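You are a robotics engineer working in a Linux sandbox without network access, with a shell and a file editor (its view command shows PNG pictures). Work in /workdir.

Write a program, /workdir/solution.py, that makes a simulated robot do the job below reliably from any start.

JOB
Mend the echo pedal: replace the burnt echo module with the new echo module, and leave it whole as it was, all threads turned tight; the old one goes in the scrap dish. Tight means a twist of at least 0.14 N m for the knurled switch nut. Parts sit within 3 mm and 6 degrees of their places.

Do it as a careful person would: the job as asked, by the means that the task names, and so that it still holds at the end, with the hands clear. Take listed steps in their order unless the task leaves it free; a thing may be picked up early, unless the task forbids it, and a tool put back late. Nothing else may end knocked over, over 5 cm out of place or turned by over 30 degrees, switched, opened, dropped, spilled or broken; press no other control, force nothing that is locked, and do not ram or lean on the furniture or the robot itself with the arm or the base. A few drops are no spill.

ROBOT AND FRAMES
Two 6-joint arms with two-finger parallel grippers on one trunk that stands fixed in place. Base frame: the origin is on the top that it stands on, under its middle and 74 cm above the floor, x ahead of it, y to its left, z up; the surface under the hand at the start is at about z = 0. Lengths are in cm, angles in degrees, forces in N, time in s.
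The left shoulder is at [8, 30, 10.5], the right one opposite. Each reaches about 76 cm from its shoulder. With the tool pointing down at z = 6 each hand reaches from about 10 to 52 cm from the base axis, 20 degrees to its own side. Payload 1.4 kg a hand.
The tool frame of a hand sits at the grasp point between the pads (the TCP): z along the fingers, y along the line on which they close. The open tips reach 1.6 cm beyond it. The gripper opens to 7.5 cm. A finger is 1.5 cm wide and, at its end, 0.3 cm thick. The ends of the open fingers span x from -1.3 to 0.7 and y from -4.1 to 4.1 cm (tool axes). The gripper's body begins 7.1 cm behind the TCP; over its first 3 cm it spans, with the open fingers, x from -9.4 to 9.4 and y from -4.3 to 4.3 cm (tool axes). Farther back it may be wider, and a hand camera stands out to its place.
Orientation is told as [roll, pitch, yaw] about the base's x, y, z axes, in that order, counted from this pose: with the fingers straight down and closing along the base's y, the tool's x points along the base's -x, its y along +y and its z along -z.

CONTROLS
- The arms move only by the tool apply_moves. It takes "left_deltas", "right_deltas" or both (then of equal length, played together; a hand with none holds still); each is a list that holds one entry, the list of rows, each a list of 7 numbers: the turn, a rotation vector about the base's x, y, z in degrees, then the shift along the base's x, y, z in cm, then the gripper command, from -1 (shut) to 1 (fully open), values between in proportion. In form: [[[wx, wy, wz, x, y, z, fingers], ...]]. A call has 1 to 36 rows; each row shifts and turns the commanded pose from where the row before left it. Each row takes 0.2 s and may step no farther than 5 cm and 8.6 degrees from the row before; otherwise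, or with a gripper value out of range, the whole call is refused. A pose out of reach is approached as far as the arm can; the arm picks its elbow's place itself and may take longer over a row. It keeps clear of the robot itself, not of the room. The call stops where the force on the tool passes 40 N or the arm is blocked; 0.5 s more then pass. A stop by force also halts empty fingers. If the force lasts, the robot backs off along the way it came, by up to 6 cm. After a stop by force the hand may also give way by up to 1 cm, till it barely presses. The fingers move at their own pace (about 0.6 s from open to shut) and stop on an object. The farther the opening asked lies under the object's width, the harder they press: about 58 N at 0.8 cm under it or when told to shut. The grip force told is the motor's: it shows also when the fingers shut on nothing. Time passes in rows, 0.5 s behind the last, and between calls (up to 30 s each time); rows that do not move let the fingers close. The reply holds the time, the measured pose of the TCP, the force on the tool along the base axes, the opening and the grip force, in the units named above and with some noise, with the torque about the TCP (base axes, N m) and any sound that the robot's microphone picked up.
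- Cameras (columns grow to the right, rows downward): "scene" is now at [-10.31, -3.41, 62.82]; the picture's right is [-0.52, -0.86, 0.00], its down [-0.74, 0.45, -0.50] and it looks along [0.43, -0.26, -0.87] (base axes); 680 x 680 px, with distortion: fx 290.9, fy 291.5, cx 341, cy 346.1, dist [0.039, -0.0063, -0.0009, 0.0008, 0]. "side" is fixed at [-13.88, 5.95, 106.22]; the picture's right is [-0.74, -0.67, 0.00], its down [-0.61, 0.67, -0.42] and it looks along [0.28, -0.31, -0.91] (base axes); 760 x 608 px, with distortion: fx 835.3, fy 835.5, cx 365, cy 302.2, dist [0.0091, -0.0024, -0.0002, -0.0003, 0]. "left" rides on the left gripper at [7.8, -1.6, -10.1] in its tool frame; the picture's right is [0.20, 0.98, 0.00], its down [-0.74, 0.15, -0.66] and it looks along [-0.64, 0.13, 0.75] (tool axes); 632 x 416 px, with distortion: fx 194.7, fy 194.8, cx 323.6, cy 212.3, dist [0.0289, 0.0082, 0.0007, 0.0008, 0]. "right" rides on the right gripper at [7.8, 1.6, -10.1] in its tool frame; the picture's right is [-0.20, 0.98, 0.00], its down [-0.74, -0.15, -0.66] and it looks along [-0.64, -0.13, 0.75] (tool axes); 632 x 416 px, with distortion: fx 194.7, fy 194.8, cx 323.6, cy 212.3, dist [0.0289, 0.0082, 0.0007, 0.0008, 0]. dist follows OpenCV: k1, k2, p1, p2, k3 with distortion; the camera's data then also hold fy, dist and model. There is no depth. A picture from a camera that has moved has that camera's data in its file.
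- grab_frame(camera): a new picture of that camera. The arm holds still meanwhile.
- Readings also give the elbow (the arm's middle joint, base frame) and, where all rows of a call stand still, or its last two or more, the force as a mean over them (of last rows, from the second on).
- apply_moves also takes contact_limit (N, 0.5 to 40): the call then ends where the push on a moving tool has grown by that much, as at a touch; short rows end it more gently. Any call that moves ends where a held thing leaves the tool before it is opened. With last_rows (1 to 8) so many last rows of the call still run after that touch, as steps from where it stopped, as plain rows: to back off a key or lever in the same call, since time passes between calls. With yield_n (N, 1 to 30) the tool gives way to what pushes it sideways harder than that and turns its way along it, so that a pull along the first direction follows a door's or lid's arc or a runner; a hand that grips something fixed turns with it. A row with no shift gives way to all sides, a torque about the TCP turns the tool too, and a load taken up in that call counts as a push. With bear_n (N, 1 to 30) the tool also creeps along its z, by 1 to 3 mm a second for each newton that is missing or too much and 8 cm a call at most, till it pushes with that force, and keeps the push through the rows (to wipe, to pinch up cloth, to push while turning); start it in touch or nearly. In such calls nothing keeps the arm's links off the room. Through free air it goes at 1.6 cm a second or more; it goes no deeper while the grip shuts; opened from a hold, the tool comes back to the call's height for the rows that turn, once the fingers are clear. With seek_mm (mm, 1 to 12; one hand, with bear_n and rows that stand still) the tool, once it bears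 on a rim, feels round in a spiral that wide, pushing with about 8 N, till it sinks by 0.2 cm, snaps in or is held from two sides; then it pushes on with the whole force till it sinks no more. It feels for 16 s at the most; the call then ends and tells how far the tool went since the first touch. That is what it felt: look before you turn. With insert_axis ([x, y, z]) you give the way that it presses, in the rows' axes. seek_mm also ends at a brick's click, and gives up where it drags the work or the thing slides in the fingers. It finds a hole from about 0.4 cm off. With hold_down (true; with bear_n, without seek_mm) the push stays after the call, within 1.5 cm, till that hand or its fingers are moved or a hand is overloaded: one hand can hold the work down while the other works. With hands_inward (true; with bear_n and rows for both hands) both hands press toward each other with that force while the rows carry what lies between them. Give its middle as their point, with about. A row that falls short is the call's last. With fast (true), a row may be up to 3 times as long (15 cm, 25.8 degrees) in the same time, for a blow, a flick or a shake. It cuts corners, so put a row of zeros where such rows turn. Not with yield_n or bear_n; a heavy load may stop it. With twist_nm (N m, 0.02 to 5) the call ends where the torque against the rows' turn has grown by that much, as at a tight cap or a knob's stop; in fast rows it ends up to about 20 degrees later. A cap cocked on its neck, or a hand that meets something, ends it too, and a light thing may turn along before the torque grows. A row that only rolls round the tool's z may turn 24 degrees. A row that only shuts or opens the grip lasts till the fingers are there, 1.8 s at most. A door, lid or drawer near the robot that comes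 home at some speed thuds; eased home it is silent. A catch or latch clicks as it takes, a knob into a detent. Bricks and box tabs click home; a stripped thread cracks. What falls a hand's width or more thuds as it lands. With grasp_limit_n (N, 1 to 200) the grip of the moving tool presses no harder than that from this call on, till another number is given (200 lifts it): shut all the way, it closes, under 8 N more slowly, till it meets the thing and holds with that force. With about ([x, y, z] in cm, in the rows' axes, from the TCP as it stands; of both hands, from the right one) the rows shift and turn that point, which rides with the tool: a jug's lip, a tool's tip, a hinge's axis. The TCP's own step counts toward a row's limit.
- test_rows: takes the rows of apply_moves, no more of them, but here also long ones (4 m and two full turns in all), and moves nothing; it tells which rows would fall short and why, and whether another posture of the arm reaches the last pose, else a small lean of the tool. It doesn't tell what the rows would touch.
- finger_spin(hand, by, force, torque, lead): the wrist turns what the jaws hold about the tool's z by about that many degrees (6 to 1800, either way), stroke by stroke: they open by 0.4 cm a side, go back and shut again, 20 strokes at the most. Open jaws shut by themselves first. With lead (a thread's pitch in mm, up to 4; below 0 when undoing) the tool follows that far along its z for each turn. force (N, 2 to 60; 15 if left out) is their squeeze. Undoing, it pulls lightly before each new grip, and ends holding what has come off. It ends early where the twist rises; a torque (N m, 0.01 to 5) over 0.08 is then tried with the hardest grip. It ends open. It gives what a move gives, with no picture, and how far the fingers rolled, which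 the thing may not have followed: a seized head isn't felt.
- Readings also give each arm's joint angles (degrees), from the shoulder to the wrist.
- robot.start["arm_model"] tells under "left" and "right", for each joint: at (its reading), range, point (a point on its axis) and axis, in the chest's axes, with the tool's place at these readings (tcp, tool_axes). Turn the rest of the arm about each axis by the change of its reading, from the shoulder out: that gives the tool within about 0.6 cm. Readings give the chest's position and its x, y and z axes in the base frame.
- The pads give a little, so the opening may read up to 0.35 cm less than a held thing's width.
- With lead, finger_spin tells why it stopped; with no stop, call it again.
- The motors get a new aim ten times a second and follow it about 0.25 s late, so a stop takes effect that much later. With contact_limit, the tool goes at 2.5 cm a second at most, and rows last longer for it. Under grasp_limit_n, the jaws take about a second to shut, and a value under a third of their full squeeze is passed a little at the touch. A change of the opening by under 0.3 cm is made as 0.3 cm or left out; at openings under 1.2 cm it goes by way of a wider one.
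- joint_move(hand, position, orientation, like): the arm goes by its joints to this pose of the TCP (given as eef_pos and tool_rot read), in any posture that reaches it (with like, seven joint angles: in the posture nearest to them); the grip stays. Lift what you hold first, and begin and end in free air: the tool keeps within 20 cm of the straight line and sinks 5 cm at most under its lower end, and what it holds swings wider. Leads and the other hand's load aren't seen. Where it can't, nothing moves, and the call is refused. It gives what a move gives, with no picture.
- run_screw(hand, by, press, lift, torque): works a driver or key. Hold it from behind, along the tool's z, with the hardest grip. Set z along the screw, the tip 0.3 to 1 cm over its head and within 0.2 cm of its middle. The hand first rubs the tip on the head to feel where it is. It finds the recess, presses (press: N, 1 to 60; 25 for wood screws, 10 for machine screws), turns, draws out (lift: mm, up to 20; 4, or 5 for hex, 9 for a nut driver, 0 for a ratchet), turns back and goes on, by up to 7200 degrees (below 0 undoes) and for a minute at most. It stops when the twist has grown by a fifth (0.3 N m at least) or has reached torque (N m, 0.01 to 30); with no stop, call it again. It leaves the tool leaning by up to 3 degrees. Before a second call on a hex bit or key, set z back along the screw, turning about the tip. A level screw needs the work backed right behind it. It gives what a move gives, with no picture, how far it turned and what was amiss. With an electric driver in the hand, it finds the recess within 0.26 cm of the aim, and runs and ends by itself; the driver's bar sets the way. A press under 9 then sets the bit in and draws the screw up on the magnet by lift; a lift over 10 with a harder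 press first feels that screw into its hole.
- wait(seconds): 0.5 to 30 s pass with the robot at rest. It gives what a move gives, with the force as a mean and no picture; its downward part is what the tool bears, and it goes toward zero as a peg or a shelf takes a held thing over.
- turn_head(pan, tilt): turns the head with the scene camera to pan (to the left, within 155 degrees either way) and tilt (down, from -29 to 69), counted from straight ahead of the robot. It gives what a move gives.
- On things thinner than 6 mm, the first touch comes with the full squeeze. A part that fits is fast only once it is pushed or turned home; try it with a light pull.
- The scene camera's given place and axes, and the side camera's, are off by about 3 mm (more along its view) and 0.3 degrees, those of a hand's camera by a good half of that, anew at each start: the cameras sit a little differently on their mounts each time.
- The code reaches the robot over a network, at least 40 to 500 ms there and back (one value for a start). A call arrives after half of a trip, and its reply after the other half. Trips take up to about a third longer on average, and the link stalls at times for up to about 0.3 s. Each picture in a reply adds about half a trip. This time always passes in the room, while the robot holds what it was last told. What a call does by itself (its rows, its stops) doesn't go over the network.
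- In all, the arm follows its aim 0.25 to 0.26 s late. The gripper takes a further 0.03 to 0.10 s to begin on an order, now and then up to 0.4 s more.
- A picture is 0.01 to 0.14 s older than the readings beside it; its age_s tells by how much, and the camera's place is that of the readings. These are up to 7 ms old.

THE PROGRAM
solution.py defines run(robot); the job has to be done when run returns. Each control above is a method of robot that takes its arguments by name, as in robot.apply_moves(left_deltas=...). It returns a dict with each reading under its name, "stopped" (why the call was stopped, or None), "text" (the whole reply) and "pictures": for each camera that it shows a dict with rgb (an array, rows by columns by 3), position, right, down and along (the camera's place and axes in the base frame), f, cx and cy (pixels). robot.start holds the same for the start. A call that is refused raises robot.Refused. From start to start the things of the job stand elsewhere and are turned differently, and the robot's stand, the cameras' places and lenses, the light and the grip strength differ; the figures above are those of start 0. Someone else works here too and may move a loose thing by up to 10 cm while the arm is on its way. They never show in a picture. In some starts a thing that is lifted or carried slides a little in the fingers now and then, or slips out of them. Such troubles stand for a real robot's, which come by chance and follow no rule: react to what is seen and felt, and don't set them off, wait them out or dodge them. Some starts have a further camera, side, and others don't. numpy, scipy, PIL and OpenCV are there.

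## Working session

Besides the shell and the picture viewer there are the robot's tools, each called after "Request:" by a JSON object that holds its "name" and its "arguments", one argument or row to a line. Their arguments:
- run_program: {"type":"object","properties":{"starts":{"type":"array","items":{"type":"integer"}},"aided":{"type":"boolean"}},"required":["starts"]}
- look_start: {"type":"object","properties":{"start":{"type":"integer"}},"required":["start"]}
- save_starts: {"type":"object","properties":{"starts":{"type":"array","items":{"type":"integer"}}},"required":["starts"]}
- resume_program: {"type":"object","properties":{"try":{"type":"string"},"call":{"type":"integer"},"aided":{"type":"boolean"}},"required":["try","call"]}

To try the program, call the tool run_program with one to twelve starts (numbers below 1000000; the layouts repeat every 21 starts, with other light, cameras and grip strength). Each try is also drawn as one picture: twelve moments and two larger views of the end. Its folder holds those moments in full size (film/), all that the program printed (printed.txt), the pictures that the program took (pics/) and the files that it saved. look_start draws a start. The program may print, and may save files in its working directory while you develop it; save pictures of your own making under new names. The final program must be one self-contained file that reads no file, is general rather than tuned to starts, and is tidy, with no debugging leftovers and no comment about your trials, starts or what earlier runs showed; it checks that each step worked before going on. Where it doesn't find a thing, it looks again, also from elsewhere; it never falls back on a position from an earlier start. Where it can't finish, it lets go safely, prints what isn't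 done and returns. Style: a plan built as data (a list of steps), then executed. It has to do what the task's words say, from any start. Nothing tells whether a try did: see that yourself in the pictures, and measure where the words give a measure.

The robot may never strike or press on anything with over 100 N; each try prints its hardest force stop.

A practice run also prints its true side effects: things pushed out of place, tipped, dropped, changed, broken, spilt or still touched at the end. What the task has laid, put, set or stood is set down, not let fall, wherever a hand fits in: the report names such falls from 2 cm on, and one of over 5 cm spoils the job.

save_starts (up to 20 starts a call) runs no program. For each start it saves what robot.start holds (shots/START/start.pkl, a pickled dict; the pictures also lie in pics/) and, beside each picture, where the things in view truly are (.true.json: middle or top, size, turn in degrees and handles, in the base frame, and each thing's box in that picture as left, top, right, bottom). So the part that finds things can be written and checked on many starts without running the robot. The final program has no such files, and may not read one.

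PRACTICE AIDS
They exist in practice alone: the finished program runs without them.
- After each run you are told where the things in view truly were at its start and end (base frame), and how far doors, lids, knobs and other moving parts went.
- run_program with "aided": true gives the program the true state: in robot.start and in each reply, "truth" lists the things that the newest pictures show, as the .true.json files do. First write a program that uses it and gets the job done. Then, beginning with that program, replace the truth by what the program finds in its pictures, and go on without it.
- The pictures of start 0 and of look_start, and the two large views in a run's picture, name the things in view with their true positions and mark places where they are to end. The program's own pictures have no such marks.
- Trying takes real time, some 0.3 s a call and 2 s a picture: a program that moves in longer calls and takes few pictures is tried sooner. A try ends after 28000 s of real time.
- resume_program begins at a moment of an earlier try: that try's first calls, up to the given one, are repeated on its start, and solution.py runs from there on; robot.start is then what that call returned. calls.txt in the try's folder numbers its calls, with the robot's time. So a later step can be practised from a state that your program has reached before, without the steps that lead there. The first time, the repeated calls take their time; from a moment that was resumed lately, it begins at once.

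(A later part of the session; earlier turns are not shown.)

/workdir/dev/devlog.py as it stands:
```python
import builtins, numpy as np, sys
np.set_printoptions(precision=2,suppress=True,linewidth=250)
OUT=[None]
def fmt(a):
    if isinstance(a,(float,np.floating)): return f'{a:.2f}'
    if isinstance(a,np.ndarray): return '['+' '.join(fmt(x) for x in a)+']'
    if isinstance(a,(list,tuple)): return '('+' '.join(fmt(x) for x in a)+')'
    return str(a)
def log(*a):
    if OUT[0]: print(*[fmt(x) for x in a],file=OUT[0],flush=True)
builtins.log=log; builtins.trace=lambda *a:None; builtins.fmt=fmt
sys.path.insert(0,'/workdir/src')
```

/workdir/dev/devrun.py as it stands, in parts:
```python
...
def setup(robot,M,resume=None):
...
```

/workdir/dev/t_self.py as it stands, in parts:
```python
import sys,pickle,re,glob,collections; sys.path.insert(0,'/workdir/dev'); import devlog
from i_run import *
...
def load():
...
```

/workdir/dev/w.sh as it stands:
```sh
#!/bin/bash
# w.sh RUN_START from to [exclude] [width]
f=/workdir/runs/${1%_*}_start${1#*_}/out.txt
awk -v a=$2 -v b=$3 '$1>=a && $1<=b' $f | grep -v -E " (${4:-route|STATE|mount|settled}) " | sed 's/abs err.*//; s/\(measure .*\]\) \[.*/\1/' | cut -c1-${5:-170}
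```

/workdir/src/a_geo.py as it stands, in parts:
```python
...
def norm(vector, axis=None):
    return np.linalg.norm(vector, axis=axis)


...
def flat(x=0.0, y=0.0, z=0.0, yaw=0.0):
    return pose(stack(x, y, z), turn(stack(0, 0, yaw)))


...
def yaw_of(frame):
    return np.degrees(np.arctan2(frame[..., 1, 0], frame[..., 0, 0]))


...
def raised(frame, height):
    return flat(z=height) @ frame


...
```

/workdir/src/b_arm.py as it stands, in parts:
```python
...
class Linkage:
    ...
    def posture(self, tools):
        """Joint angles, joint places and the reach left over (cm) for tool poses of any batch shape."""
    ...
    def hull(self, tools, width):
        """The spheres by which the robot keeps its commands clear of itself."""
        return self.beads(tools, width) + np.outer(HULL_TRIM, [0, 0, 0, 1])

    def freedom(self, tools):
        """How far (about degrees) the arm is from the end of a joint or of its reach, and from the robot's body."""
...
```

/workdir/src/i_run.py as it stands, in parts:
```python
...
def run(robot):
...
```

Request:
{"name": "run_program", "arguments": {
  "starts": [22,23,25,27,29,10,11,12],
  "aided": true
}}

```text
start 22: the program ran to its end; ended at 1614 s after 940 calls; force stops 0; side effects: none; picture: runs/039_start22/film.png
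truly, at the start (base frame, cm): echo pedal base middle [13.1, -10.9, 2.7], turned -133.0 degrees; echo pedal cover middle [13.1, -10.9, 2.2], turned -133.0 degrees; new echo module middle [15.5, 9.5, 1.3], turned -96.0 degrees; knurled switch nut middle [8.8, -15.4, 4.1], turned -133.0 degrees; pedal knob middle [17.4, -6.4, 4.6], turned -133.0 degrees; pedal knob middle [15.2, -8.7, 4.6], turned -133.0 degrees; pedal knob middle [13.0, -11.0, 4.6], turned -133.0 degrees; scrap dish top [20.9, -41.7, 0.4], turned -111.0 degrees; patch lead middle [34.7, 33.7, 0.7]; power plug middle [46.7, 31.6, 0.9], turned -90.0 degrees; echo pedal leaflet middle [43.3, -24.4, 13.3], turned -76.0 degrees; power plug middle [46.7, 35.6, 0.9], turned -90.0 degrees; power plug middle [46.7, 38.8, 0.9], turned -90.0 degrees; patch lead middle [34.7, 40.9, 0.7]; patch plug middle [24.8, 31.6, 1.1], turned -90.0 degrees; patch lead tray middle [31.2, 40.8, 0.5], turned -90.0 degrees
truly, at the end (base frame, cm): echo pedal base middle [11.5, -10.1, 2.7], turned -147.0 degrees; echo pedal cover middle [11.5, -10.1, 2.1], turned -147.0 degrees; new echo module middle [8.9, -11.8, 2.1], turned -148.0 degrees; knurled switch nut middle [6.2, -13.5, 4.1], turned -78.0 degrees; pedal knob middle [16.7, -6.8, 4.6], turned -146.0 degrees; pedal knob middle [14.1, -8.5, 4.6], turned -148.0 degrees; pedal knob middle [11.4, -10.2, 4.6], turned -150.0 degrees; burnt echo module middle [20.8, -41.9, 1.3], turned 106.0 degrees; scrap dish top [20.9, -41.7, 0.4], turned -111.0 degrees; patch plug middle [24.8, 42.8, 1.1], turned -90.0 degrees; patch plug middle [24.8, 46.0, 1.1], turned -90.0 degrees; scrap dish middle [20.9, -41.7, 0.7], turned -111.0 degrees; patch plug middle [24.8, 38.8, 1.1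], turned -90.0 degrees; patch plug middle [24.8, 50.0, 1.1], turned -90.0 degrees; patch plug middle [24.8, 35.6, 1.1], turned -90.0 degrees; patch lead tray middle [31.2, 40.8, 0.5], turned -90.0 degrees
unscrew: the right hand did not get to its goal
unscrew: the fingers did not get hold of the nut
screw_on: the right hand did not get to its goal
screw_on: the right hand did not get to its goal
done 1613.8

start 23: the program ran to its end; ended at 1194 s after 795 calls; force stops 0; side effects: none; picture: runs/039_start23/film.png
truly, at the start (base frame, cm): echo pedal base middle [19.8, 11.9, 2.7], turned -31.0 degrees; echo pedal cover middle [19.8, 11.9, 2.2], turned -31.0 degrees; new echo module middle [18.6, 34.6, 1.3], turned -90.0 degrees; knurled switch nut middle [25.2, 8.7, 4.1], turned -31.0 degrees; pedal knob middle [14.4, 15.1, 4.6], turned -31.0 degrees; pedal knob middle [17.2, 13.4, 4.6], turned -31.0 degrees; pedal knob middle [19.9, 11.8, 4.6], turned -31.0 degrees; scrap dish top [14.9, -11.0, 0.4], turned -68.0 degrees; blue tour t-shirt middle [34.1, -43.7, 4.6], its own corners (two of the hem, then the upper outer ends) [[38.4, -33.8, 0.2], [36.5, -37.0, 0.2], [30.2, -34.0, 3.1], [31.5, -34.1, 0.4]], the middle of its top edge [32.0, -49.5, 7.9], 12% lying open; spares dish middle [19.0, 34.6, 0.7], turned -90.0 degrees; echo pedal leaflet middle [41.2, 4.0, 13.3], turned -95.0 degrees; patch plug middle [24.8, 56.6, 1.1], turned -90.0 degrees; masking tape roll middle [68.0, -28.0, 1.0], turned -90.0 degrees; patch lead middle [34.7, 58.7, 0.7]; scrap dish middle [14.9, -11.0, 0.7], turned -68.0 degrees; patch plug middle [24.8, 60.6, 1.1], turned -90.0 degrees
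truly, at the end (base frame, cm): echo pedal base middle [19.9, 11.8, 2.7], turned -31.0 degrees; echo pedal cover middle [20.0, 11.8, 2.1], turned -31.0 degrees; knurled switch nut middle [25.3, 8.6, 4.1], turned -50.0 degrees; pedal knob middle [14.5, 14.9, 4.6], turned -30.0 degrees; pedal knob middle [17.3, 13.3, 4.6], turned -31.0 degrees; pedal knob middle [20.0, 11.7, 4.6], turned -28.0 degrees; burnt echo module middle [14.9, -10.9, 1.3], turned -7.0 degrees; scrap dish top [14.9, -11.0, 0.4], turned -68.0 degrees; spares dish middle [19.0, 34.6, 0.7], turned -90.0 degrees; blue tour t-shirt middle [34.1, -43.6, 4.6], its own corners (two of the hem, then the upper outer ends) [[38.4, -33.8, 0.2], [36.5, -37.0, 0.2], [30.2, -34.0, 3.1], [31.5, -34.1, 0.4]], the middle of its top edge [32.0, -49.5, 7.9], 12% lying open; patch lead middle [34.7, 58.7, 0.7]; patch lead tray middle [31.2, 65.8, 0.5], turned -90.0 degrees; patch lead middle [34.7, 65.9, 0.7]; power plug middle [46.7, 56.6, 0.9], turned -90.0 degrees; power plug middle [46.7, 60.6, 0.9], turned -90.0 degrees; power plug middle [46.7, 63.8, 0.9], turned -90.0 degrees
screw_on: the pedal is not where it was
done 1194.1

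start 25: the program ran to its end; ended at 1200 s after 818 calls; force stops 0; side effects: none; picture: runs/039_start25/film.png
truly, at the start (base frame, cm): echo pedal base middle [23.4, -19.7, 2.7], turned -61.0 degrees; echo pedal cover middle [23.4, -19.7, 2.2], turned -61.0 degrees; new echo module middle [16.4, 6.5, 1.3], turned -92.0 degrees; knurled switch nut middle [26.4, -25.3, 4.1], turned -61.0 degrees; pedal knob middle [20.4, -14.3, 4.6], turned -61.0 degrees; pedal knob middle [21.9, -17.1, 4.6], turned -61.0 degrees; pedal knob middle [23.5, -19.9, 4.6], turned -61.0 degrees; scrap dish top [19.5, -40.4, 0.4], turned -82.0 degrees; patch lead middle [34.7, 33.7, 0.7]; power plug middle [46.7, 31.6, 0.9], turned -90.0 degrees; power plug middle [46.7, 35.6, 0.9], turned -90.0 degrees; power plug middle [46.7, 38.8, 0.9], turned -90.0 degrees; patch lead middle [34.7, 40.9, 0.7]; patch plug middle [24.8, 31.6, 1.1], turned -90.0 degrees; patch lead tray middle [31.2, 40.8, 0.5], turned -90.0 degrees; power plug middle [46.7, 42.8, 0.9], turned -90.0 degrees
truly, at the end (base frame, cm): echo pedal base middle [23.0, -20.1, 2.7], turned -61.0 degrees; echo pedal cover middle [23.0, -20.1, 2.1], turned -60.0 degrees; new echo module middle [24.5, -22.8, 2.1], turned -61.0 degrees; knurled switch nut middle [26.1, -25.5, 4.1], turned -94.0 degrees; pedal knob middle [19.9, -14.6, 4.6], turned -63.0 degrees; pedal knob middle [21.5, -17.4, 4.6], turned -59.0 degrees; pedal knob middle [23.1, -20.2, 4.6], turned -60.0 degrees; burnt echo module middle [19.7, -40.7, 1.3], turned 51.0 degrees; scrap dish top [19.5, -40.4, 0.4], turned -82.0 degrees; scrap dish middle [19.5, -40.4, 0.7], turned -82.0 degrees; patch plug middle [24.8, 46.0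, 1.1], turned -90.0 degrees; patch plug middle [24.8, 42.8, 1.1], turned -90.0 degrees; patch plug middle [24.8, 50.0, 1.1], turned -90.0 degrees; patch plug middle [24.8, 38.8, 1.1], turned -90.0 degrees; patch plug middle [24.8, 35.6, 1.1], turned -90.0 degrees; patch lead tray middle [31.2, 40.8, 0.5], turned -90.0 degrees
done 1199.4

start 27: the program ran to its end; ended at 1476 s after 910 calls; force stops 1, the hardest at 40 N; side effects: none; picture: runs/039_start27/film.png
truly, at the start (base frame, cm): echo pedal base middle [23.1, 2.2, 2.7], turned -120.0 degrees; echo pedal cover middle [23.1, 2.2, 2.2], turned -120.0 degrees; new echo module middle [16.6, 18.2, 1.3], turned -97.0 degrees; knurled switch nut middle [20.0, -3.3, 4.1], turned -120.0 degrees; pedal knob middle [26.2, 7.6, 4.6], turned -120.0 degrees; pedal knob middle [24.6, 4.8, 4.6], turned -120.0 degrees; pedal knob middle [23.0, 2.0, 4.6], turned -120.0 degrees; scrap dish top [21.7, -32.8, 0.4], turned -83.0 degrees; scrap dish middle [21.7, -32.8, 0.7], turned -83.0 degrees; power plug middle [46.7, 41.6, 0.9], turned -90.0 degrees; patch lead middle [34.7, 43.7, 0.7]; power plug middle [46.7, 45.6, 0.9], turned -90.0 degrees; patch plug middle [24.8, 41.6, 1.1], turned -90.0 degrees; echo pedal leaflet middle [42.6, -10.8, 13.3], turned -90.0 degrees; power plug middle [46.7, 48.8, 0.9], turned -90.0 degrees; patch plug middle [24.8, 45.6, 1.1], turned -90.0 degrees
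truly, at the end (base frame, cm): echo pedal base middle [22.5, 1.8, 2.7], turned -119.0 degrees; echo pedal cover middle [22.5, 1.7, 2.1], turned -119.0 degrees; new echo module middle [21.0, -0.9, 2.1], turned -118.0 degrees; knurled switch nut middle [19.5, -3.7, 4.1], turned -160.0 degrees; pedal knob middle [25.5, 7.2, 4.6], turned -118.0 degrees; pedal knob middle [24.0, 4.4, 4.6], turned -120.0 degrees; pedal knob middle [22.4, 1.6, 4.6], turned -119.0 degrees; burnt echo module middle [21.8, -33.0, 1.3], turned -135.0 degrees; scrap dish top [21.7, -32.8, 0.4], turned -83.0 degrees; patch plug middle [24.8, 45.6, 1.1], turned -90.0 degrees; patch plug middle [24.8, 41.6, 1.1], turned -90.0 degrees; patch plug middle [24.8, 48.8, 1.1], turned -90.0 degrees; patch plug middle [24.8, 52.8, 1.1], turned -90.0 degrees; scrap dish middle [21.7, -32.8, 0.7], turned -83.0 degrees; patch lead tray middle [31.2, 50.8, 0.5], turned -90.0 degrees; patch lead middle [34.7, 43.7, 0.7]
pull_off: the right hand was stopped: stopped in row 6 (left hand): the force on the tool passed its limit at 40 N (the readings are from after the stop) (hand on the other arm); the commanded pose is now the measured one
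discard: the right hand did not get to its goal
discard: the right hand did not get to its goal
done 1475.8

start 29: the program ran to its end; ended at 743 s after 365 calls; force stops 0; side effects: ep burnt is still touched; picture: runs/039_start29/film.png
truly, at the start (base frame, cm): echo pedal base middle [24.3, -7.7, 2.7], turned -77.0 degrees; echo pedal cover middle [24.3, -7.6, 2.2], turned -77.0 degrees; new echo module middle [14.2, 10.8, 1.3], turned -95.0 degrees; knurled switch nut middle [25.8, -13.8, 4.1], turned -77.0 degrees; pedal knob middle [22.9, -1.6, 4.6], turned -77.0 degrees; pedal knob middle [23.6, -4.7, 4.6], turned -77.0 degrees; pedal knob middle [24.4, -7.8, 4.6], turned -77.0 degrees; scrap dish top [22.5, -40.2, 0.4], turned -106.0 degrees; patch lead middle [34.7, 33.7, 0.7]; power plug middle [46.7, 31.6, 0.9], turned -90.0 degrees; power plug middle [46.7, 35.6, 0.9], turned -90.0 degrees; power plug middle [46.7, 38.8, 0.9], turned -90.0 degrees; patch lead middle [34.7, 40.9, 0.7]; patch plug middle [24.8, 31.6, 1.1], turned -90.0 degrees; patch lead tray middle [31.2, 40.8, 0.5], turned -90.0 degrees; power plug middle [46.7, 42.8, 0.9], turned -90.0 degrees
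truly, at the end (base frame, cm): echo pedal base middle [24.3, -7.5, 2.7], turned -77.0 degrees; echo pedal cover middle [22.8, -23.7, 1.6], turned 179.0 degrees; new echo module middle [14.2, 10.8, 1.3], turned -95.0 degrees; knurled switch nut middle [16.7, -17.4, 0.5], turned -11.0 degrees; pedal knob middle [14.8, -4.5, 0.8], turned -88.0 degrees; pedal knob middle [26.7, 5.9, 0.8], turned -85.0 degrees; pedal knob middle [15.9, -10.8, 0.8], turned -84.0 degrees; burnt echo module middle [25.2, -11.1, 9.6], turned -77.0 degrees; scrap dish top [22.5, -40.2, 0.4], turned -106.0 degrees; echo pedal leaflet middle [43.1, -11.3, 13.3], turned -87.0 degrees; spares dish middle [14.6, 10.7, 0.7], turned -95.0 degrees; scrap dish middle [22.5, -40.2, 0.7], turned -106.0 degrees; patch plug middle [24.8, 31.6, 1.1], turned -90.0 degrees
discard: the right hand did not get to its goal
discard: the right hand did not get to its goal
put_aside: the right hand did not get to its goal
discard: the right hand did not get to its goal
discard: the right hand did not get to its goal
put_aside: the right hand did not get to its goal
discard: the right hand did not get to its goal
discard: the right hand did not get to its goal
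put_aside: the right hand did not get to its goal
GAVE UP 14 ('discard', 'burnt module')

start 10: the program ran to its end; ended at 627 s after 369 calls; force stops 4, the hardest at 48 N; side effects: ep cover is still touched; ep nut is still touched; picture: runs/039_start10/film.png
truly, at the start (base frame, cm): echo pedal base middle [15.5, -16.6, 2.7], turned -88.0 degrees; echo pedal cover middle [15.5, -16.6, 2.2], turned -88.0 degrees; new echo module middle [17.4, 0.7, 1.3], turned -102.0 degrees; knurled switch nut middle [15.7, -22.9, 4.1], turned -88.0 degrees; pedal knob middle [15.2, -10.4, 4.6], turned -88.0 degrees; pedal knob middle [15.3, -13.6, 4.6], turned -88.0 degrees; pedal knob middle [15.5, -16.8, 4.6], turned -88.0 degrees; patch lead middle [34.7, 30.9, 0.7]; power plug middle [46.7, 28.8, 0.9], turned -90.0 degrees; power plug middle [46.7, 32.8, 0.9], turned -90.0 degrees; patch lead middle [34.7, 23.7, 0.7]; power plug middle [46.7, 25.6, 0.9], turned -90.0 degrees; patch lead tray middle [31.2, 30.8, 0.5], turned -90.0 degrees; power plug middle [46.7, 36.0, 0.9], turned -90.0 degrees; patch lead middle [34.7, 38.1, 0.7]; power plug middle [46.7, 21.6, 0.9], turned -90.0 degrees
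truly, at the end (base frame, cm): echo pedal base middle [20.9, -27.6, 5.7], turned -99.0 degrees; echo pedal cover middle [21.0, -27.8, 5.2], turned -98.0 degrees; new echo module middle [17.4, 0.7, 1.3], turned -102.0 degrees; knurled switch nut middle [20.0, -33.2, 9.1], turned -106.0 degrees; pedal knob middle [27.9, -5.7, 0.8], turned -92.0 degrees; pedal knob middle [6.4, -12.3, 0.8], turned -90.0 degrees; pedal knob middle [24.6, -10.7, 0.8], turned -90.0 degrees; patch plug middle [24.8, 40.0, 1.1], turned -90.0 degrees; scrap dish middle [13.6, -46.8, 0.7], turned -104.0 degrees; patch plug middle [24.8, 36.0, 1.1], turned -90.0 degrees; patch plug middle [24.8, 32.8, 1.1], turned -90.0 degrees; echo pedal leaflet middle [40.4, -21.9, 13.3], turned -104.0 degrees; patch lead middle [34.7, 38.1, 0.7]; patch plug middle [24.8, 28.8, 1.1], turned -90.0 degrees; patch lead tray middle [31.2, 30.8, 0.5], turned -90.0 degrees; patch plug middle [24.8, 25.6, 1.1], turned -90.0 degrees
park: the right hand was stopped: stopped in row 4 (right hand): the force on the tool passed its limit at 48 N (the readings are from after the stop); the commanded pose is now the measured one
park: the right hand was stopped: stopped in row 2 (right hand): the force on the tool passed its limit at 43 N (the readings are from after the stop); the commanded pose is now the measured one
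put_aside: the right hand was stopped: stopped in row 4 (right hand): the force on the tool passed its limit at 46 N (the readings are from after the stop); the commanded pose is now the measured one
park: the right hand was stopped: stopped in row 4 (right hand): the force on the tool passed its limit at 47 N (the readings are from after the stop); the commanded pose is now the measured one
park: no room to set the nut down
put_aside: no room to set the nut down
park: no room to set the nut down
park: no room to set the nut down
put_aside: no room to set the nut down
GAVE UP 10 ('park', 'nut')

start 11: the program ran to its end; ended at 1269 s after 845 calls; force stops 0; side effects: none; picture: runs/039_start11/film.png
truly, at the start (base frame, cm): echo pedal base middle [17.2, 10.7, 2.7], turned -65.0 degrees; echo pedal cover middle [17.2, 10.7, 2.2], turned -65.0 degrees; new echo module middle [21.2, 40.5, 1.3], turned -95.0 degrees; knurled switch nut middle [19.9, 5.0, 4.1], turned -65.0 degrees; pedal knob middle [14.5, 16.3, 4.6], turned -65.0 degrees; pedal knob middle [15.9, 13.4, 4.6], turned -65.0 degrees; pedal knob middle [17.3, 10.5, 4.6], turned -65.0 degrees; scrap dish top [14.0, -5.5, 0.4], turned -99.0 degrees; echo pedal leaflet middle [43.2, 26.9, 13.3], turned -85.0 degrees; blue tour t-shirt middle [34.1, -38.7, 4.6], its own corners (two of the hem, then the upper outer ends) [[38.4, -28.8, 0.2], [36.5, -32.0, 0.2], [30.2, -29.0, 3.1], [31.5, -29.1, 0.4]], the middle of its top edge [32.0, -44.5, 7.9], 12% lying open; spares dish middle [21.6, 40.5, 0.7], turned -95.0 degrees; masking tape roll middle [68.0, -23.0, 1.0], turned -90.0 degrees; patch plug middle [24.8, 61.6, 1.1], turned -90.0 degrees; copper wire spool middle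 [69.5, -44.0, 2.5], turned -70.0 degrees; patch lead middle [34.7, 63.7, 0.7]; scrap dish middle [14.0, -5.5, 0.7], turned -99.0 degrees
truly, at the end (base frame, cm): echo pedal base middle [15.8, 10.6, 2.7], turned -72.0 degrees; echo pedal cover middle [15.9, 10.5, 2.1], turned -72.0 degrees; new echo module middle [16.8, 7.6, 2.1], turned -71.0 degrees; knurled switch nut middle [17.8, 4.6, 4.1], turned -83.0 degrees; pedal knob middle [13.9, 16.5, 4.6], turned -74.0 degrees; pedal knob middle [14.9, 13.4, 4.6], turned -72.0 degrees; pedal knob middle [15.9, 10.4, 4.6], turned -69.0 degrees; burnt echo module middle [14.0, -5.4, 1.3], turned 18.0 degrees; scrap dish top [14.0, -5.5, 0.4], turned -99.0 degrees; spares dish middle [21.6, 40.5, 0.7], turned -95.0 degrees; blue tour t-shirt middle [33.8, -39.1, 4.3], its own corners (two of the hem, then the upper outer ends) [[38.4, -28.8, 0.2], [36.5, -32.0, 0.2], [29.5, -29.0, 3.5], [31.6, -28.9, 0.3]], the middle of its top edge [31.8, -46.6, 5.9], 14% lying open; patch plug middle [24.8, 61.6, 1.1], turned -90.0 degrees; patch lead middle [34.7, 63.7, 0.7]; echo pedal leaflet middle [43.2, 26.9, 13.3], turned -85.0 degrees; patch lead tray middle [31.2, 70.8, 0.5], turned -90.0 degrees; patch lead middle [34.7, 70.9, 0.7]
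plug_in: the knob 3 does not go onto its seat
done 1268.6

start 12: the program ran to its end; ended at 1298 s after 866 calls; force stops 0; side effects: none; picture: runs/039_start12/film.png
truly, at the start (base frame, cm): echo pedal base middle [20.5, -10.8, 2.7], turned -134.0 degrees; echo pedal cover middle [20.5, -10.8, 2.2], turned -134.0 degrees; new echo module middle [14.9, 17.4, 1.3], turned -86.0 degrees; knurled switch nut middle [16.1, -15.3, 4.1], turned -134.0 degrees; pedal knob middle [24.8, -6.4, 4.6], turned -134.0 degrees; pedal knob middle [22.6, -8.7, 4.6], turned -134.0 degrees; pedal knob middle [20.4, -11.0, 4.6], turned -134.0 degrees; scrap dish top [22.1, -31.2, 0.4], turned -105.0 degrees; scrap dish middle [22.1, -31.2, 0.7], turned -105.0 degrees; power plug middle [46.7, 41.6, 0.9], turned -90.0 degrees; patch lead middle [34.7, 43.7, 0.7]; power plug middle [46.7, 45.6, 0.9], turned -90.0 degrees; patch plug middle [24.8, 41.6, 1.1], turned -90.0 degrees; power plug middle [46.7, 48.8, 0.9], turned -90.0 degrees; patch plug middle [24.8, 45.6, 1.1], turned -90.0 degrees; patch lead middle [34.7, 50.9, 0.7]
truly, at the end (base frame, cm): echo pedal base middle [18.9, -9.7, 2.7], turned -144.0 degrees; echo pedal cover middle [18.9, -9.7, 2.1], turned -143.0 degrees; new echo module middle [16.4, -11.6, 2.1], turned -144.0 degrees; knurled switch nut middle [13.9, -13.5, 4.1], turned -148.0 degrees; pedal knob middle [23.9, -6.0, 4.6], turned -142.0 degrees; pedal knob middle [21.4, -8.0, 4.6], turned -143.0 degrees; pedal knob middle [18.8, -9.9, 4.6], turned -141.0 degrees; burnt echo module middle [21.6, -32.0, 1.3], turned 0.0 degrees; scrap dish top [22.1, -31.3, 0.4], turned -105.0 degrees; patch plug middle [24.8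, 45.6, 1.1], turned -90.0 degrees; patch plug middle [24.8, 41.6, 1.1], turned -90.0 degrees; patch plug middle [24.8, 48.8, 1.1], turned -90.0 degrees; patch plug middle [24.8, 52.8, 1.1], turned -90.0 degrees; patch plug middle [24.8, 56.0, 1.1], turned -90.0 degrees; patch lead tray middle [31.2, 50.8, 0.5], turned -90.0 degrees; scrap dish middle [22.1, -31.3, 0.7], turned -105.0 degrees
done 1297.5
```

```bash
cd /workdir; grep -E "== |TROUBLE|lift test|TRUTH seat nut|gauge nut|holding|best " runs/039_start10/out.txt | awk '$1>120 && $1<345' | sed 's/believed \[[^ ]* [^ ]* \([^ ]*\) .*true/bel \1 true/; s/abs err.*pedal/pedal/' | grep -v gauge | cut -c1-150
```

```text
132 == park knob 1
146 == unscrew nut
146 best right [55.07 82.64 -7.10 0.68 -15.03 -25.91 106.37] 7.55
159 holding left [-0.30 1.42 21.49] [0.01 0.22 -0.55 1.28 -0.44 -0.07]
161    TRUTH seat nut bel 0.11 true [0.00 -0.02 -0.05 0.00] tilt 0 pedal [0.60 0.04 0.34] 0
163    TRUTH seat nut bel 0.04 true [0.00 -0.02 -0.05 0.00] tilt 0 pedal [0.60 0.08 0.29] 0
169    TRUTH seat nut bel 0.11 true [-0.10 -0.02 0.05 74.00] tilt 0 pedal [0.60 0.19 0.26] 0
177    TRUTH seat nut bel 0.05 true [0.01 0.08 0.05 160.00] tilt 0 pedal [0.69 0.20 0.21] 0
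185    TRUTH seat nut bel 0.09 true [0.00 -0.02 0.05 -117.00] tilt 0 pedal [0.59 0.21 0.21] 0
193    TRUTH seat nut bel 0.09 true [0.01 0.08 0.05 -35.00] tilt 0 pedal [0.59 0.22 0.22] 0
201    TRUTH seat nut bel 0.15 true [0.01 0.08 0.15 46.00] tilt 0 pedal [0.59 0.23 0.22] 0
208    TRUTH seat nut bel 0.15 true [0.00 -0.02 0.15 118.00] tilt 0 pedal [0.59 0.24 0.20] 0
215    TRUTH seat nut bel 0.15 true [0.00 -0.02 0.15 -156.00] tilt 0 pedal [0.59 0.25 0.19] 0
221    TRUTH seat nut bel 0.16 true [0.00 -0.02 0.15 -73.00] tilt 0 pedal [0.58 0.26 0.17] 0
229    TRUTH seat nut bel 0.18 true [0.00 -0.02 0.25 9.00] tilt 0 pedal [0.58 0.26 0.17] 0
237    TRUTH seat nut bel 0.18 true [0.00 -0.02 0.25 89.00] tilt 0 pedal [0.58 0.27 0.18] 0
244    TRUTH seat nut bel 0.21 true [0.00 -0.02 0.25 165.00] tilt 0 pedal [0.58 0.27 0.16] 0
252    TRUTH seat nut bel 0.22 true [0.00 -0.02 0.25 -111.00] tilt 0 pedal [0.58 0.27 0.14] 0
260    TRUTH seat nut bel 0.24 true [0.01 -0.03 0.25 -30.00] tilt 0 pedal [0.58 0.27 -0.84] 0
267    TRUTH seat nut bel 0.25 true [-0.09 -0.02 0.35 52.00] tilt 0 pedal [0.58 0.37 -0.84] 0
274    TRUTH seat nut bel 0.28 true [0.01 -0.03 0.35 133.00] tilt 0 pedal [0.58 0.37 -0.84] 0
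281    TRUTH seat nut bel 0.33 true [0.01 -0.03 0.35 -152.00] tilt 0 pedal [0.58 0.37 -0.83] 0
289    TRUTH seat nut bel 0.34 true [0.01 -0.03 0.35 -65.00] tilt 0 pedal [0.58 0.37 -0.83] 0
297    TRUTH seat nut bel 0.36 true [0.01 -0.03 0.45 18.00] tilt 0 pedal [0.57 0.36 -0.84] 0
303 lift test 0.30
307    TRUTH seat nut bel 0.40 true [0.01 0.07 0.45 100.00] tilt 0 pedal [0.58 0.36 -0.82] 0
313 lift test 0.39
314 lift test 1.12
318    TRUTH seat nut bel 0.46 true [0.01 -0.04 0.45 178.00] tilt 0 pedal [0.40 0.35 -1.68] 0
324 lift test 0.30
328    TRUTH seat nut bel 0.48 true [-0.08 0.07 0.45 -106.00] tilt 0 pedal [0.41 0.45 -1.58] 0
333 lift test 0.15
337    TRUTH seat nut bel 0.51 true [0.02 0.06 0.45 -18.00] tilt 0 pedal [0.43 0.44 -1.51] 0
343 lift test 0.46
344 lift test 1.17
```

```bash
cd /workdir; for s in 22 27 29; do echo == $s; grep -E -B3 "TROUBLE" runs/039_start$s/out.txt | grep -E "!!|TROUBLE|route" | cut -c1-260 | head -14; done
```

```text
== 22
163 route right [9.02 4.93 -9.99 -0.48] 0.00
164    !! apply_moves (right hand out of reach, approached as far as the arm can: row 11 (row 11: the arm would meet the robot's body; short by 2.0 cm and 6.0 degrees))
164 TROUBLE unscrew the right hand did not get to its goal
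283    !! apply_moves (right hand out of reach, approached as far as the arm can: row 1 (row 1: joint 6 at its end (1 is at the shoulder); short by 0.3 cm and 2.0 degrees))
285 TROUBLE unscrew the fingers did not get hold of the nut
645 route right [9.57 2.57 -1.15 0.00] 0.00
646    !! apply_moves (right hand out of reach, approached as far as the arm can: row 6 (row 6: the arm would meet the robot's body; short by 0.6 cm and 1.0 degrees))
646 TROUBLE screw_on the right hand did not get to its goal
647 route right [11.80 4.97 -3.52 -0.10] 0.00
648    !! apply_moves (right hand out of reach, approached as far as the arm can: row 2 (row 2: the arm would meet the robot's body; short by 2.0 cm and 2.0 degrees))
648 TROUBLE screw_on the right hand did not get to its goal
== 27
357    !! apply_moves (heard: pop stopped in row 6 (left hand): the force on the tool passed its limit at 40 N (the readings are from after the stop) (hand on the other arm); the commanded pose is now the measured one)
357 TROUBLE pull_off the right hand was stopped: stopped in row 6 (left hand): the force on the tool passed its limit at 40 N (the readings are from after the stop) (hand on the other arm); the commanded pose is now the measured one
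369    !! apply_moves (right hand out of reach, approached as far as the arm can: row 1 (row 1: the arm would meet the robot's body; short by 0.2 cm and 4.0 degrees))
370    !! apply_moves (right hand out of reach, approached as far as the arm can: row 1 (row 1: the arm would meet the robot's body; short by 0.2 cm and 4.0 degrees))
370 TROUBLE discard the right hand did not get to its goal
378    !! apply_moves (right hand out of reach, approached as far as the arm can: row 1 (row 1: the arm would meet the robot's body; short by 0.2 cm and 4.0 degrees))
379    !! apply_moves (right hand out of reach, approached as far as the arm can: row 1 (row 1: the arm would meet the robot's body; short by 0.3 cm and 4.0 degrees))
379 TROUBLE discard the right hand did not get to its goal
== 29
344 route right [5.62 -10.18 18.00 -0.06] 0.19
345    !! apply_moves (right hand out of reach, approached as far as the arm can: row 19 (row 19: the arm would meet the other arm; short by 0.7 cm and 2.0 degrees))
345 TROUBLE discard the right hand did not get to its goal
347 route right [12.19 0.00 0.00 0.00] 0.09
348    !! apply_moves (right hand out of reach, approached as far as the arm can: row 2 (row 2: the arm would meet the other arm; short by 1.6 cm and 4.0 degrees))
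348 TROUBLE discard the right hand did not get to its goal
350 route right [14.05 4.37 -5.91 -0.46] 0.00
351    !! apply_moves (right hand out of reach, approached as far as the arm can: row 1 (row 1: the arm would meet the other arm; short by 1.3 cm and 0.0 degrees))
351 TROUBLE put_aside the right hand did not get to its goal
351 route right [14.01 7.30 -11.90 -0.45] 0.00
352    !! apply_moves (right hand out of reach, approached as far as the arm can: row 2 (row 2: the arm would meet the other arm; short by 2.3 cm and 0.0 degrees))
352 TROUBLE discard the right hand did not get to its goal
354 route right [15.21 4.58 -8.77 -0.24] 0.00
355    !! apply_moves (right hand out of reach, approached as far as the arm can: row 1 (row 1: the arm would meet the other arm; short by 1.4 cm and 0.0 degrees))
```

```bash
cd /workdir; dev/w.sh 039_29 325 352 'STATE|mount|touch|settled' 200; echo; dev/w.sh 039_27 335 372 'STATE|mount|touch|settled|measure' 220
```

```text
325 holding right [2.94 0.38 20.07] [-0.19 0.01 -0.25 0.33 -0.25 -0.38]
325 route left [7.28 4.20 -16.82 0.34] 0.00
327 measure left pedal 0.82 408 1.68 [0.04 -0.01 -0.08 -0.16 0.06 -0.83]
332 measure left pedal 0.79 393 0.45 [-0.04 -0.05 0.04 -0.14 -0.00 -0.03]
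337 measure left pedal 0.81 373 0.65 [-0.02 0.05 0.03 -0.04 -0.07 0.11]
340 shut burnt module 3.30 3.40
341    !! apply_moves (heard: pop)
341 pull [0.05 0.09 -0.22 -0.19 -0.05 0.10] 2.44 [-0.60 1.80 -1.60] 3.30
341 == discard burnt module
344 place burnt module [-2.20 -1.20 -150.28] 283.24
344 place burnt module [9.19 -11.74 -95.56] 4.41
344 route right [5.62 -10.18 18.00 -0.06] 0.19
345    !! apply_moves (right hand out of reach, approached as far as the arm can: row 19 (row 19: the arm would meet the other arm; short by 0.7 cm and 2.0 degrees))
345 TROUBLE discard the right hand did not get to its goal
347 place burnt module [-2.20 -1.20 -150.34] 283.24
347 place burnt module [9.26 -11.86 -94.50] 4.43
347 route right [12.19 0.00 0.00 0.00] 0.09
348    !! apply_moves (right hand out of reach, approached as far as the arm can: row 2 (row 2: the arm would meet the other arm; short by 1.6 cm and 4.0 degrees))
348 TROUBLE discard the right hand did not get to its goal
350 place burnt module [9.75 -11.19 -92.32] 2.40
350 route right [14.05 4.37 -5.91 -0.46] 0.00
351    !! apply_moves (right hand out of reach, approached as far as the arm can: row 1 (row 1: the arm would meet the other arm; short by 1.3 cm and 0.0 degrees))
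351 TROUBLE put_aside the right hand did not get to its goal
351 place burnt module [-2.20 -1.20 -150.26] 283.24
351 place burnt module [9.23 -11.74 -94.66] 4.41
351 route right [14.01 7.30 -11.90 -0.45] 0.00
352    !! apply_moves (right hand out of reach, approached as far as the arm can: row 2 (row 2: the arm would meet the other arm; short by 2.3 cm and 0.0 degrees))
352 TROUBLE discard the right hand did not get to its goal

339 holding left [1.37 -1.89 17.80] [-0.42 0.15 -0.62 -0.07 1.90 -0.60]
339 route right [8.34 0.00 0.00 0.00] 0.02
356 shut burnt module 3.32 3.40
357    !! apply_moves (heard: pop stopped in row 6 (left hand): the force on the tool passed its limit at 40 N (the readings are from after the stop) (hand on the other arm); the commanded pose is now the measured one)
357 TROUBLE pull_off the right hand was stopped: stopped in row 6 (left hand): the force on the tool passed its limit at 40 N (the readings are from after the stop) (hand on the other arm); the commanded pose is now the 
360 == discard burnt module
360 place burnt module [0.00 0.00 -48.17] 0.04
360 place burnt module [-0.01 0.01 -48.27] 0.04
360 route left [7.39 -1.34 -6.44 -0.29] 0.00
362 route right [9.88 0.00 0.00 0.00] 0.00
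364 spot scrap dish ((0.70 136.00 [22.78 -33.30 0.30]))
364 place burnt module [-0.01 0.00 -66.36] 0.04
364 route right [4.88 0.00 0.00 0.00] 0.00
365    !! apply_moves (right hand out of reach, approached as far as the arm can: row 11 (row 11: the arm would meet the robot's body; short by 0.2 cm and 6.0 degrees))
367    !! apply_moves (right hand out of reach, approached as far as the arm can: row 1 (row 1: the arm would meet the robot's body; short by 0.3 cm and 4.0 degrees))
368    !! apply_moves (right hand out of reach, approached as far as the arm can: row 1 (row 1: the arm would meet the robot's body; short by 0.2 cm and 4.0 degrees))
369    !! apply_moves (right hand out of reach, approached as far as the arm can: row 1 (row 1: the arm would meet the robot's body; short by 0.2 cm and 4.0 degrees))
370    !! apply_moves (right hand out of reach, approached as far as the arm can: row 1 (row 1: the arm would meet the robot's body; short by 0.2 cm and 4.0 degrees))
370 TROUBLE discard the right hand did not get to its goal
371 place burnt module [-0.02 -0.00 -87.48] 0.04
371 place burnt module [-0.02 0.00 -86.47] 0.04
371 route right [7.92 0.00 0.00 0.00] 0.00
```

View /workdir/runs/039_start29/film/11_743s.png

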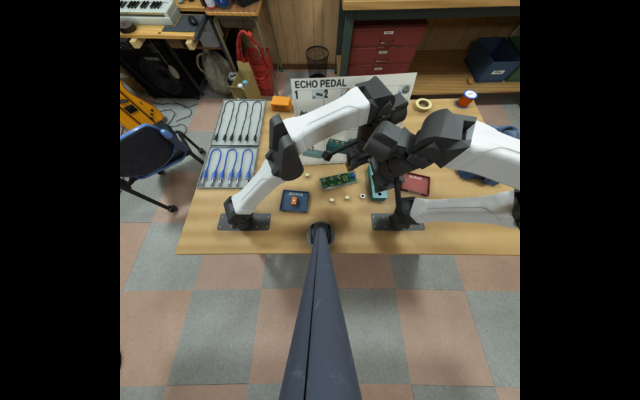

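```bash
cd /workdir; cat dev/t_self3.py | head -50; ls runs/037_start1; dev/w.sh 039_27 371 392 'STATE|mount|touch|settled|measure' 150 | grep -v '!!'; dev/w.sh 039_22 140 168 'STATE|mount|touch|settled|measure' 200
```

```text
from t_self import *
D=load(); h=[];f=[]
for d in D:
    l=d['link']; ob=d['olink'].hull(d['other'],d['other_width'])
    def g(t): return ((l.freedom(t)-4)/6, bead_gap(l.hull(t,d['width']),ob))
    f.append(g(d['free']))
    if d['hit'] is not None: h.append(g(d['hit']))
h=np.array(h); f=np.array(f); k=h.argmin(1)
for c in (0,1): print('hit',np.percentile(h[k==c,c],[0,10,50,90,97,100]).round(2),'free',np.percentile(f[:,c],[0,3,10]).round(2))
calls.txt
film
film.png
out.txt
pics
printed.txt
probe.pkl
solution.py
tr
371 place burnt module [-0.02 -0.00 -87.48] 0.04
371 place burnt module [-0.02 0.00 -86.47] 0.04
371 route right [7.92 0.00 0.00 0.00] 0.00
373 spot scrap dish ((0.85 146.00 [21.74 -32.69 -0.43]))
373 place burnt module [0.02 0.04 -48.42] 0.05
373 route right [4.92 0.00 0.00 0.00] 0.00
379 TROUBLE discard the right hand did not get to its goal
380 place burnt module [22.62 -12.48 72.87] 1.65
380 route right [4.56 0.00 0.00 0.00] 0.00
387 set down burnt module [-0.05 0.03 -0.33 0.08 -0.19 0.14]
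391 best right [180.00 -0.30 0.00] 0.24
391 route right [5.58 0.00 0.00 0.00] 0.00
140 route left [7.53 0.00 0.00 0.00] 0.00
141 route right [3.90 0.00 0.00 0.00] 0.00
143 pointer 0.79 0.00 -1.86
147 set down knob 1 [-0.02 0.08 -0.07 0.21 0.24 0.01]
151 pointer 0.58 -2.00 2.65
151 == unscrew nut
151 best right [-116.16 146.68 -6.90 1.19 11.94 -25.28 103.60] 4.95
151 route right [5.17 0.00 0.00 0.00] 0.00
152 route left [9.30 0.00 0.00 0.00] 0.00
163 holding left [-0.31 -0.49 20.33] [-0.10 0.25 -0.37 1.10 0.29 0.29]
163 route right [9.02 4.93 -9.99 -0.48] 0.00
164    !! apply_moves (right hand out of reach, approached as far as the arm can: row 11 (row 11: the arm would meet the robot's body; short by 2.0 cm and 6.0 degrees))
164 TROUBLE unscrew the right hand did not get to its goal
168 best right [168.47 155.96 -7.10 -1.05 10.50 -22.56 112.25] 4.54
168 route right [10.92 0.42 -0.85 0.14] 0.00
```

```bash
cd /workdir; cat dev/t_self.py | head -40; cat > dev/st.py <<'E'
"""load a saved state into a Job without a robot"""
import sys,pickle,builtins; sys.path[:0]=['/workdir/dev','/workdir/src']
import devlog, devrun, numpy as np, os
from devlog import fmt
import i_run as M
from i_run import *
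class R:
    class Refused(Exception): pass
def job_at(run,n):
    f=f'/workdir/runs/{run.replace("_","_start")}/state{n}.pkl'; st=pickle.load(open(f,'rb')); r=R(); r.start=st['start']
    os.makedirs('/workdir/tmp/w',exist_ok=True); os.chdir('/workdir/tmp/w')
    job,k=devrun.setup(r,M,f); os.chdir('/workdir')
    for h,d in zip(job.rig.hands,st['hands']): h.__dict__.update(d)
    job.bench.belief.mean,job.bench.belief.cov=st['mean'],st['cov']
    builtins.log=lambda *a: print(*[fmt(x) for x in a])
    return job
E
cat > tmp/a.py <<'E'
import sys; sys.path.insert(0,'/workdir/dev')
from st import *
j=job_at('039_27',360); h=j.rig.hands[1]; p=j.parts['burnt module']; l=h.link
for yaw in (-48,-66,-87):
  for z in (0.7,2,5):
    t=h.aim(raised(flat(21.74,-32.69,0,yaw_of(j.bench.scrap.frame))@flat(0,0,0.4,yaw)@inv(p.frame),z)); J=l.posture(t); hull=l.hull(t,3.3)
    fore=hull[-10:-4]; d=norm(hull[:48,None,:3]-fore[None,:,:3],-1)-hull[:48,None,3]-fore[None,:,3]
    print(yaw,z,fmt(J['q']),fmt(l.freedom(t)),'cam',fmt(hull[45,:3]),'cam-fore',fmt(d[45].min()),'cam-base',fmt(norm(hull[45,:2]-l.base[:2])),fmt(J['shoulder']),fmt(J['elbow']))
E
python tmp/a.py
```

```text
import sys,pickle,re,glob,collections; sys.path.insert(0,'/workdir/dev'); import devlog
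from i_run import *
def ends(l,t):
    j=l.posture(t); return np.minimum(np.minimum(j['q']-l.range[:,0],l.range[:,1]-j['q']).min(-1),6*j['spare']-3)
def load():
    out=[]
    for f in glob.glob('/workdir/runs/*/probe.pkl'):
        P=pickle.load(open(f,'rb')); st=P['start']; chest=pose(st["chest position"],np.array(st["chest axes"],float).T)
        L={s:Linkage(st['arm_model'][s],chest) for s in ('left','right')}
        for d in P['data']:
            m=re.search(r'fall short: row ([\d, ]+) \(row \d+: ([^;]*)',d['text']); bad=[int(x) for x in m[1].split(',')] if m else []
            l=L[d['side']]; o=L['right' if d['side']=='left' else 'left']; n=len(d['aims'])
            if 5 in bad or 6 in bad or ends(l,d['aims'][4:]).min()<1: continue
            k=min([b for b in bad if b>6],default=n+1)
            out.append(dict(link=l,olink=o,free=d['aims'][k-2],hit=d['aims'][k-1] if k<=n else None,why=m[2] if m and bad[0]==k else '?',start=f,**d))
    return out
if __name__=='__main__':
    D=load(); print(len(D),collections.Counter((d['why'],d['hit'] is None,d['arm']) for d in D))
    print(D[0]['link'].base,D[0]['link'].range,D[0]['link'].beads(D[0]['free'],0.0).shape)
    rows=[]
    for d in D:
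        if d['hit'] is None: continue
        l=d['link']; t=d['free']; b=l.beads(t,d['width']); j=l.posture(t); ob=d['olink'].beads(d['other'],d['other_width'])
        def near(a,c):
            g=norm(a[:,None,:3]-c[None,:,:3],-1)-a[:,None,3]-c[None,:,3]; i=np.unravel_index(g.argmin(),g.shape); return round(g.min(),1),int(i[0]),int(i[1])
        own=stack(*np.linspace(j['shoulder'],j['elbow'],11).T,4.5); base=np.array([(*l.base[:2],z,4.5) for z in (0,2,4,6,8,10)])
        mast=np.array([(0,0,z,4.5) for z in range(0,45,2)]); obase=base*[1,-1,1,1]
        r=dict(own=near(b[:-10],own),base=near(b[:-10],base),mast=near(b,mast),obase=near(b,obase),other=near(b,ob),fore=near(b[:44],b[-10:-4]))
        k=min([k for k in r if k!='fore'],key=lambda k:r[k][0]); rows.append((d['why'][-10:],k,r[k],r['fore']))
    for key in sorted({r[:2] for r in rows}):
        v=[r[2] for r in rows if r[:2]==key]; print(key,len(v),np.percentile([x[0] for x in v],[0,10,50,90,100]).round(1),collections.Counter(x[1] for x in v).most_common(6),collections.Counter(x[2] for x in v).most_common(5))
-48 0.7 [-9.41 -24.67 142.83 55.66 12.55 -60.59] 31.00 cam [14.31 -39.68 11.60] cam-fore 14.19 cam-base 12.76 [7.96 -30.34 10.50] [-2.91 -28.54 34.49]
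-48 2 [-9.41 -25.50 140.25 59.08 12.55 -60.59] 28.92 cam [14.29 -39.68 12.91] cam-fore 13.96 cam-base 12.74 [7.96 -30.34 10.50] [-3.25 -28.48 34.33]
-48 5 [-9.41 -26.58 133.93 66.47 12.55 -60.59] 21.53 cam [14.25 -39.68 15.92] cam-fore 13.47 cam-base 12.72 [7.96 -30.34 10.50] [-3.69 -28.41 34.11]
-66 0.7 [-9.61 -25.56 143.46 52.75 9.75 -42.74] 12.19 cam [12.50 -37.09 11.68] cam-fore 13.43 cam-base 9.62 [7.96 -30.34 10.50] [-3.27 -28.44 34.32]
-66 2 [-9.61 -26.38 140.86 56.17 9.75 -42.74] 13.85 cam [12.49 -37.09 12.99] cam-fore 13.19 cam-base 9.60 [7.96 -30.34 10.50] [-3.61 -28.38 34.15]
-66 5 [-9.61 -27.43 134.52 63.56 9.75 -42.74] 21.60 cam [12.45 -37.08 16.00] cam-fore 12.63 cam-base 9.58 [7.96 -30.34 10.50] [-4.03 -28.31 33.93]
-87 0.7 [-9.93 -26.22 143.95 50.54 5.49 -22.35] -7.43 cam [11.53 -33.53 11.77] cam-fore 12.79 cam-base 6.56 [7.96 -30.35 10.50] [-3.53 -28.34 34.19]
-87 2 [-9.93 -27.03 141.34 53.97 5.49 -22.35] -4.60 cam [11.51 -33.53 13.08] cam-fore 12.54 cam-base 6.55 [7.96 -30.35 10.50] [-3.86 -28.29 34.02]
-87 5 [-9.93 -28.07 134.98 61.36 5.49 -22.35] 6.82 cam [11.48 -33.52 16.08] cam-fore 11.63 cam-base 6.51 [7.96 -30.35 10.50] [-4.28 -28.21 33.80]
```

```bash
cd /workdir; cat > tmp/a.py <<'E'
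import sys; sys.path.insert(0,'/workdir/dev')
from st import *
j=job_at('039_27',360); h=j.rig.hands[1]; p=j.parts['burnt module']; l=h.link
print(fmt(j.bench.scrap.frame[:3,3]),yaw_of(j.bench.scrap.frame), l.range)
for dy in (-83,97):
 for yaw in (-48,-66,-87):
  for z in (0.7,5):
    t=h.aim(raised(flat(21.74,-32.69,0,dy)@flat(0,0,0.4,yaw)@inv(p.frame),z)); J=l.posture(t); hull=l.hull(t,3.3)
    print(dy,yaw,z,fmt(J['q']),fmt(l.freedom(t)),'cam',fmt(hull[45,:3]),'motor',fmt(J['motor']),'wrist',fmt(J['wrist']),fmt(J['elbow']))
E
python tmp/a.py; ls runs/039_start27/pics | sed -n '/36[0-9]\|37[0-9]/p' | head; ls runs/039_start27/film
```

```text
[22.16 -32.60 0.00] -83.01750898661612 [[-160.5  160.5]
 [ -88.   118. ]
 [   2.   175. ]
 [ -88.    88. ]
 [ -88.    88. ]
 [-118.   118. ]]
-83 -48 0.7 [-9.41 -24.66 142.83 55.66 12.55 -60.61] 31.02 cam [14.31 -39.69 11.60] motor [28.16 -33.68 21.54] wrist [21.20 -32.53 28.23] [-2.91 -28.54 34.49]
-83 -48 5 [-9.41 -26.58 133.93 66.47 12.55 -60.61] 21.53 cam [14.26 -39.68 15.92] motor [28.11 -33.67 25.85] wrist [21.15 -32.52 32.54] [-3.69 -28.41 34.11]
-83 -66 0.7 [-9.61 -25.56 143.46 52.75 9.76 -42.75] 12.21 cam [12.50 -37.09 11.68] motor [28.17 -33.77 21.88] wrist [20.85 -32.53 28.16] [-3.27 -28.44 34.32]
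-83 -66 5 [-9.61 -27.43 134.52 63.57 9.76 -42.75] 21.62 cam [12.45 -37.08 16.00] motor [28.11 -33.76 26.19] wrist [20.80 -32.52 32.48] [-4.03 -28.31 33.93]
-83 -87 0.7 [-9.93 -26.22 143.95 50.54 5.50 -22.37] -7.42 cam [11.53 -33.54 11.77] motor [28.15 -33.89 22.13] wrist [20.59 -32.56 28.10] [-3.53 -28.34 34.19]
-83 -87 5 [-9.93 -28.07 134.98 61.36 5.50 -22.37] 6.83 cam [11.48 -33.53 16.08] motor [28.09 -33.88 26.45] wrist [20.53 -32.55 32.42] [-4.28 -28.21 33.80]
97 -48 0.7 [-11.08 -20.48 140.41 68.33 -10.77 117.70] 0.30 cam [29.00 -25.69 11.66] motor [27.74 -34.27 19.98] wrist [22.67 -33.28 28.22] [-1.11 -28.62 35.23]
97 -48 5 [-11.08 -22.67 131.75 79.18 -10.77 117.70] 0.30 cam [28.95 -25.68 15.98] motor [27.69 -34.26 24.30] wrist [22.61 -33.27 32.53] [-2.04 -28.44 34.86]
97 -66 0.7 [-10.87 -19.49 139.95 71.12 -7.98 135.99] -17.99 cam [30.81 -28.32 11.57] motor [27.63 -34.17 19.63] wrist [23.03 -33.28 28.15] [-0.70 -28.73 35.39]
97 -66 5 [-10.87 -21.77 131.37 81.99 -7.98 135.99] -17.99 cam [30.76 -28.31 15.89] motor [27.58 -34.16 23.94] wrist [22.98 -33.27 32.47] [-1.66 -28.54 35.02]
97 -87 0.7 [-10.55 -18.73 139.63 73.21 -3.64 157.02] -39.02 cam [31.77 -31.90 11.48] motor [27.55 -34.03 19.36] wrist [23.32 -33.24 28.08] [-0.38 -28.82 35.50]
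97 -87 5 [-10.55 -21.09 131.10 84.10 -3.64 157.02] -39.02 cam [31.71 -31.89 15.80] motor [27.50 -34.02 23.68] wrist [23.27 -33.23 32.40] [-1.38 -28.64 35.13]
365_left.json
365_left.png
374_left.json
374_left.png
376_left.json
376_left.png
00_0s.png
01_40s.png
02_93s.png
03_133s.png
04_210s.png
05_338s.png
06_535s.png
07_703s.png
08_832s.png
09_974s.png
10_1205s.png
11_1476s.png
```

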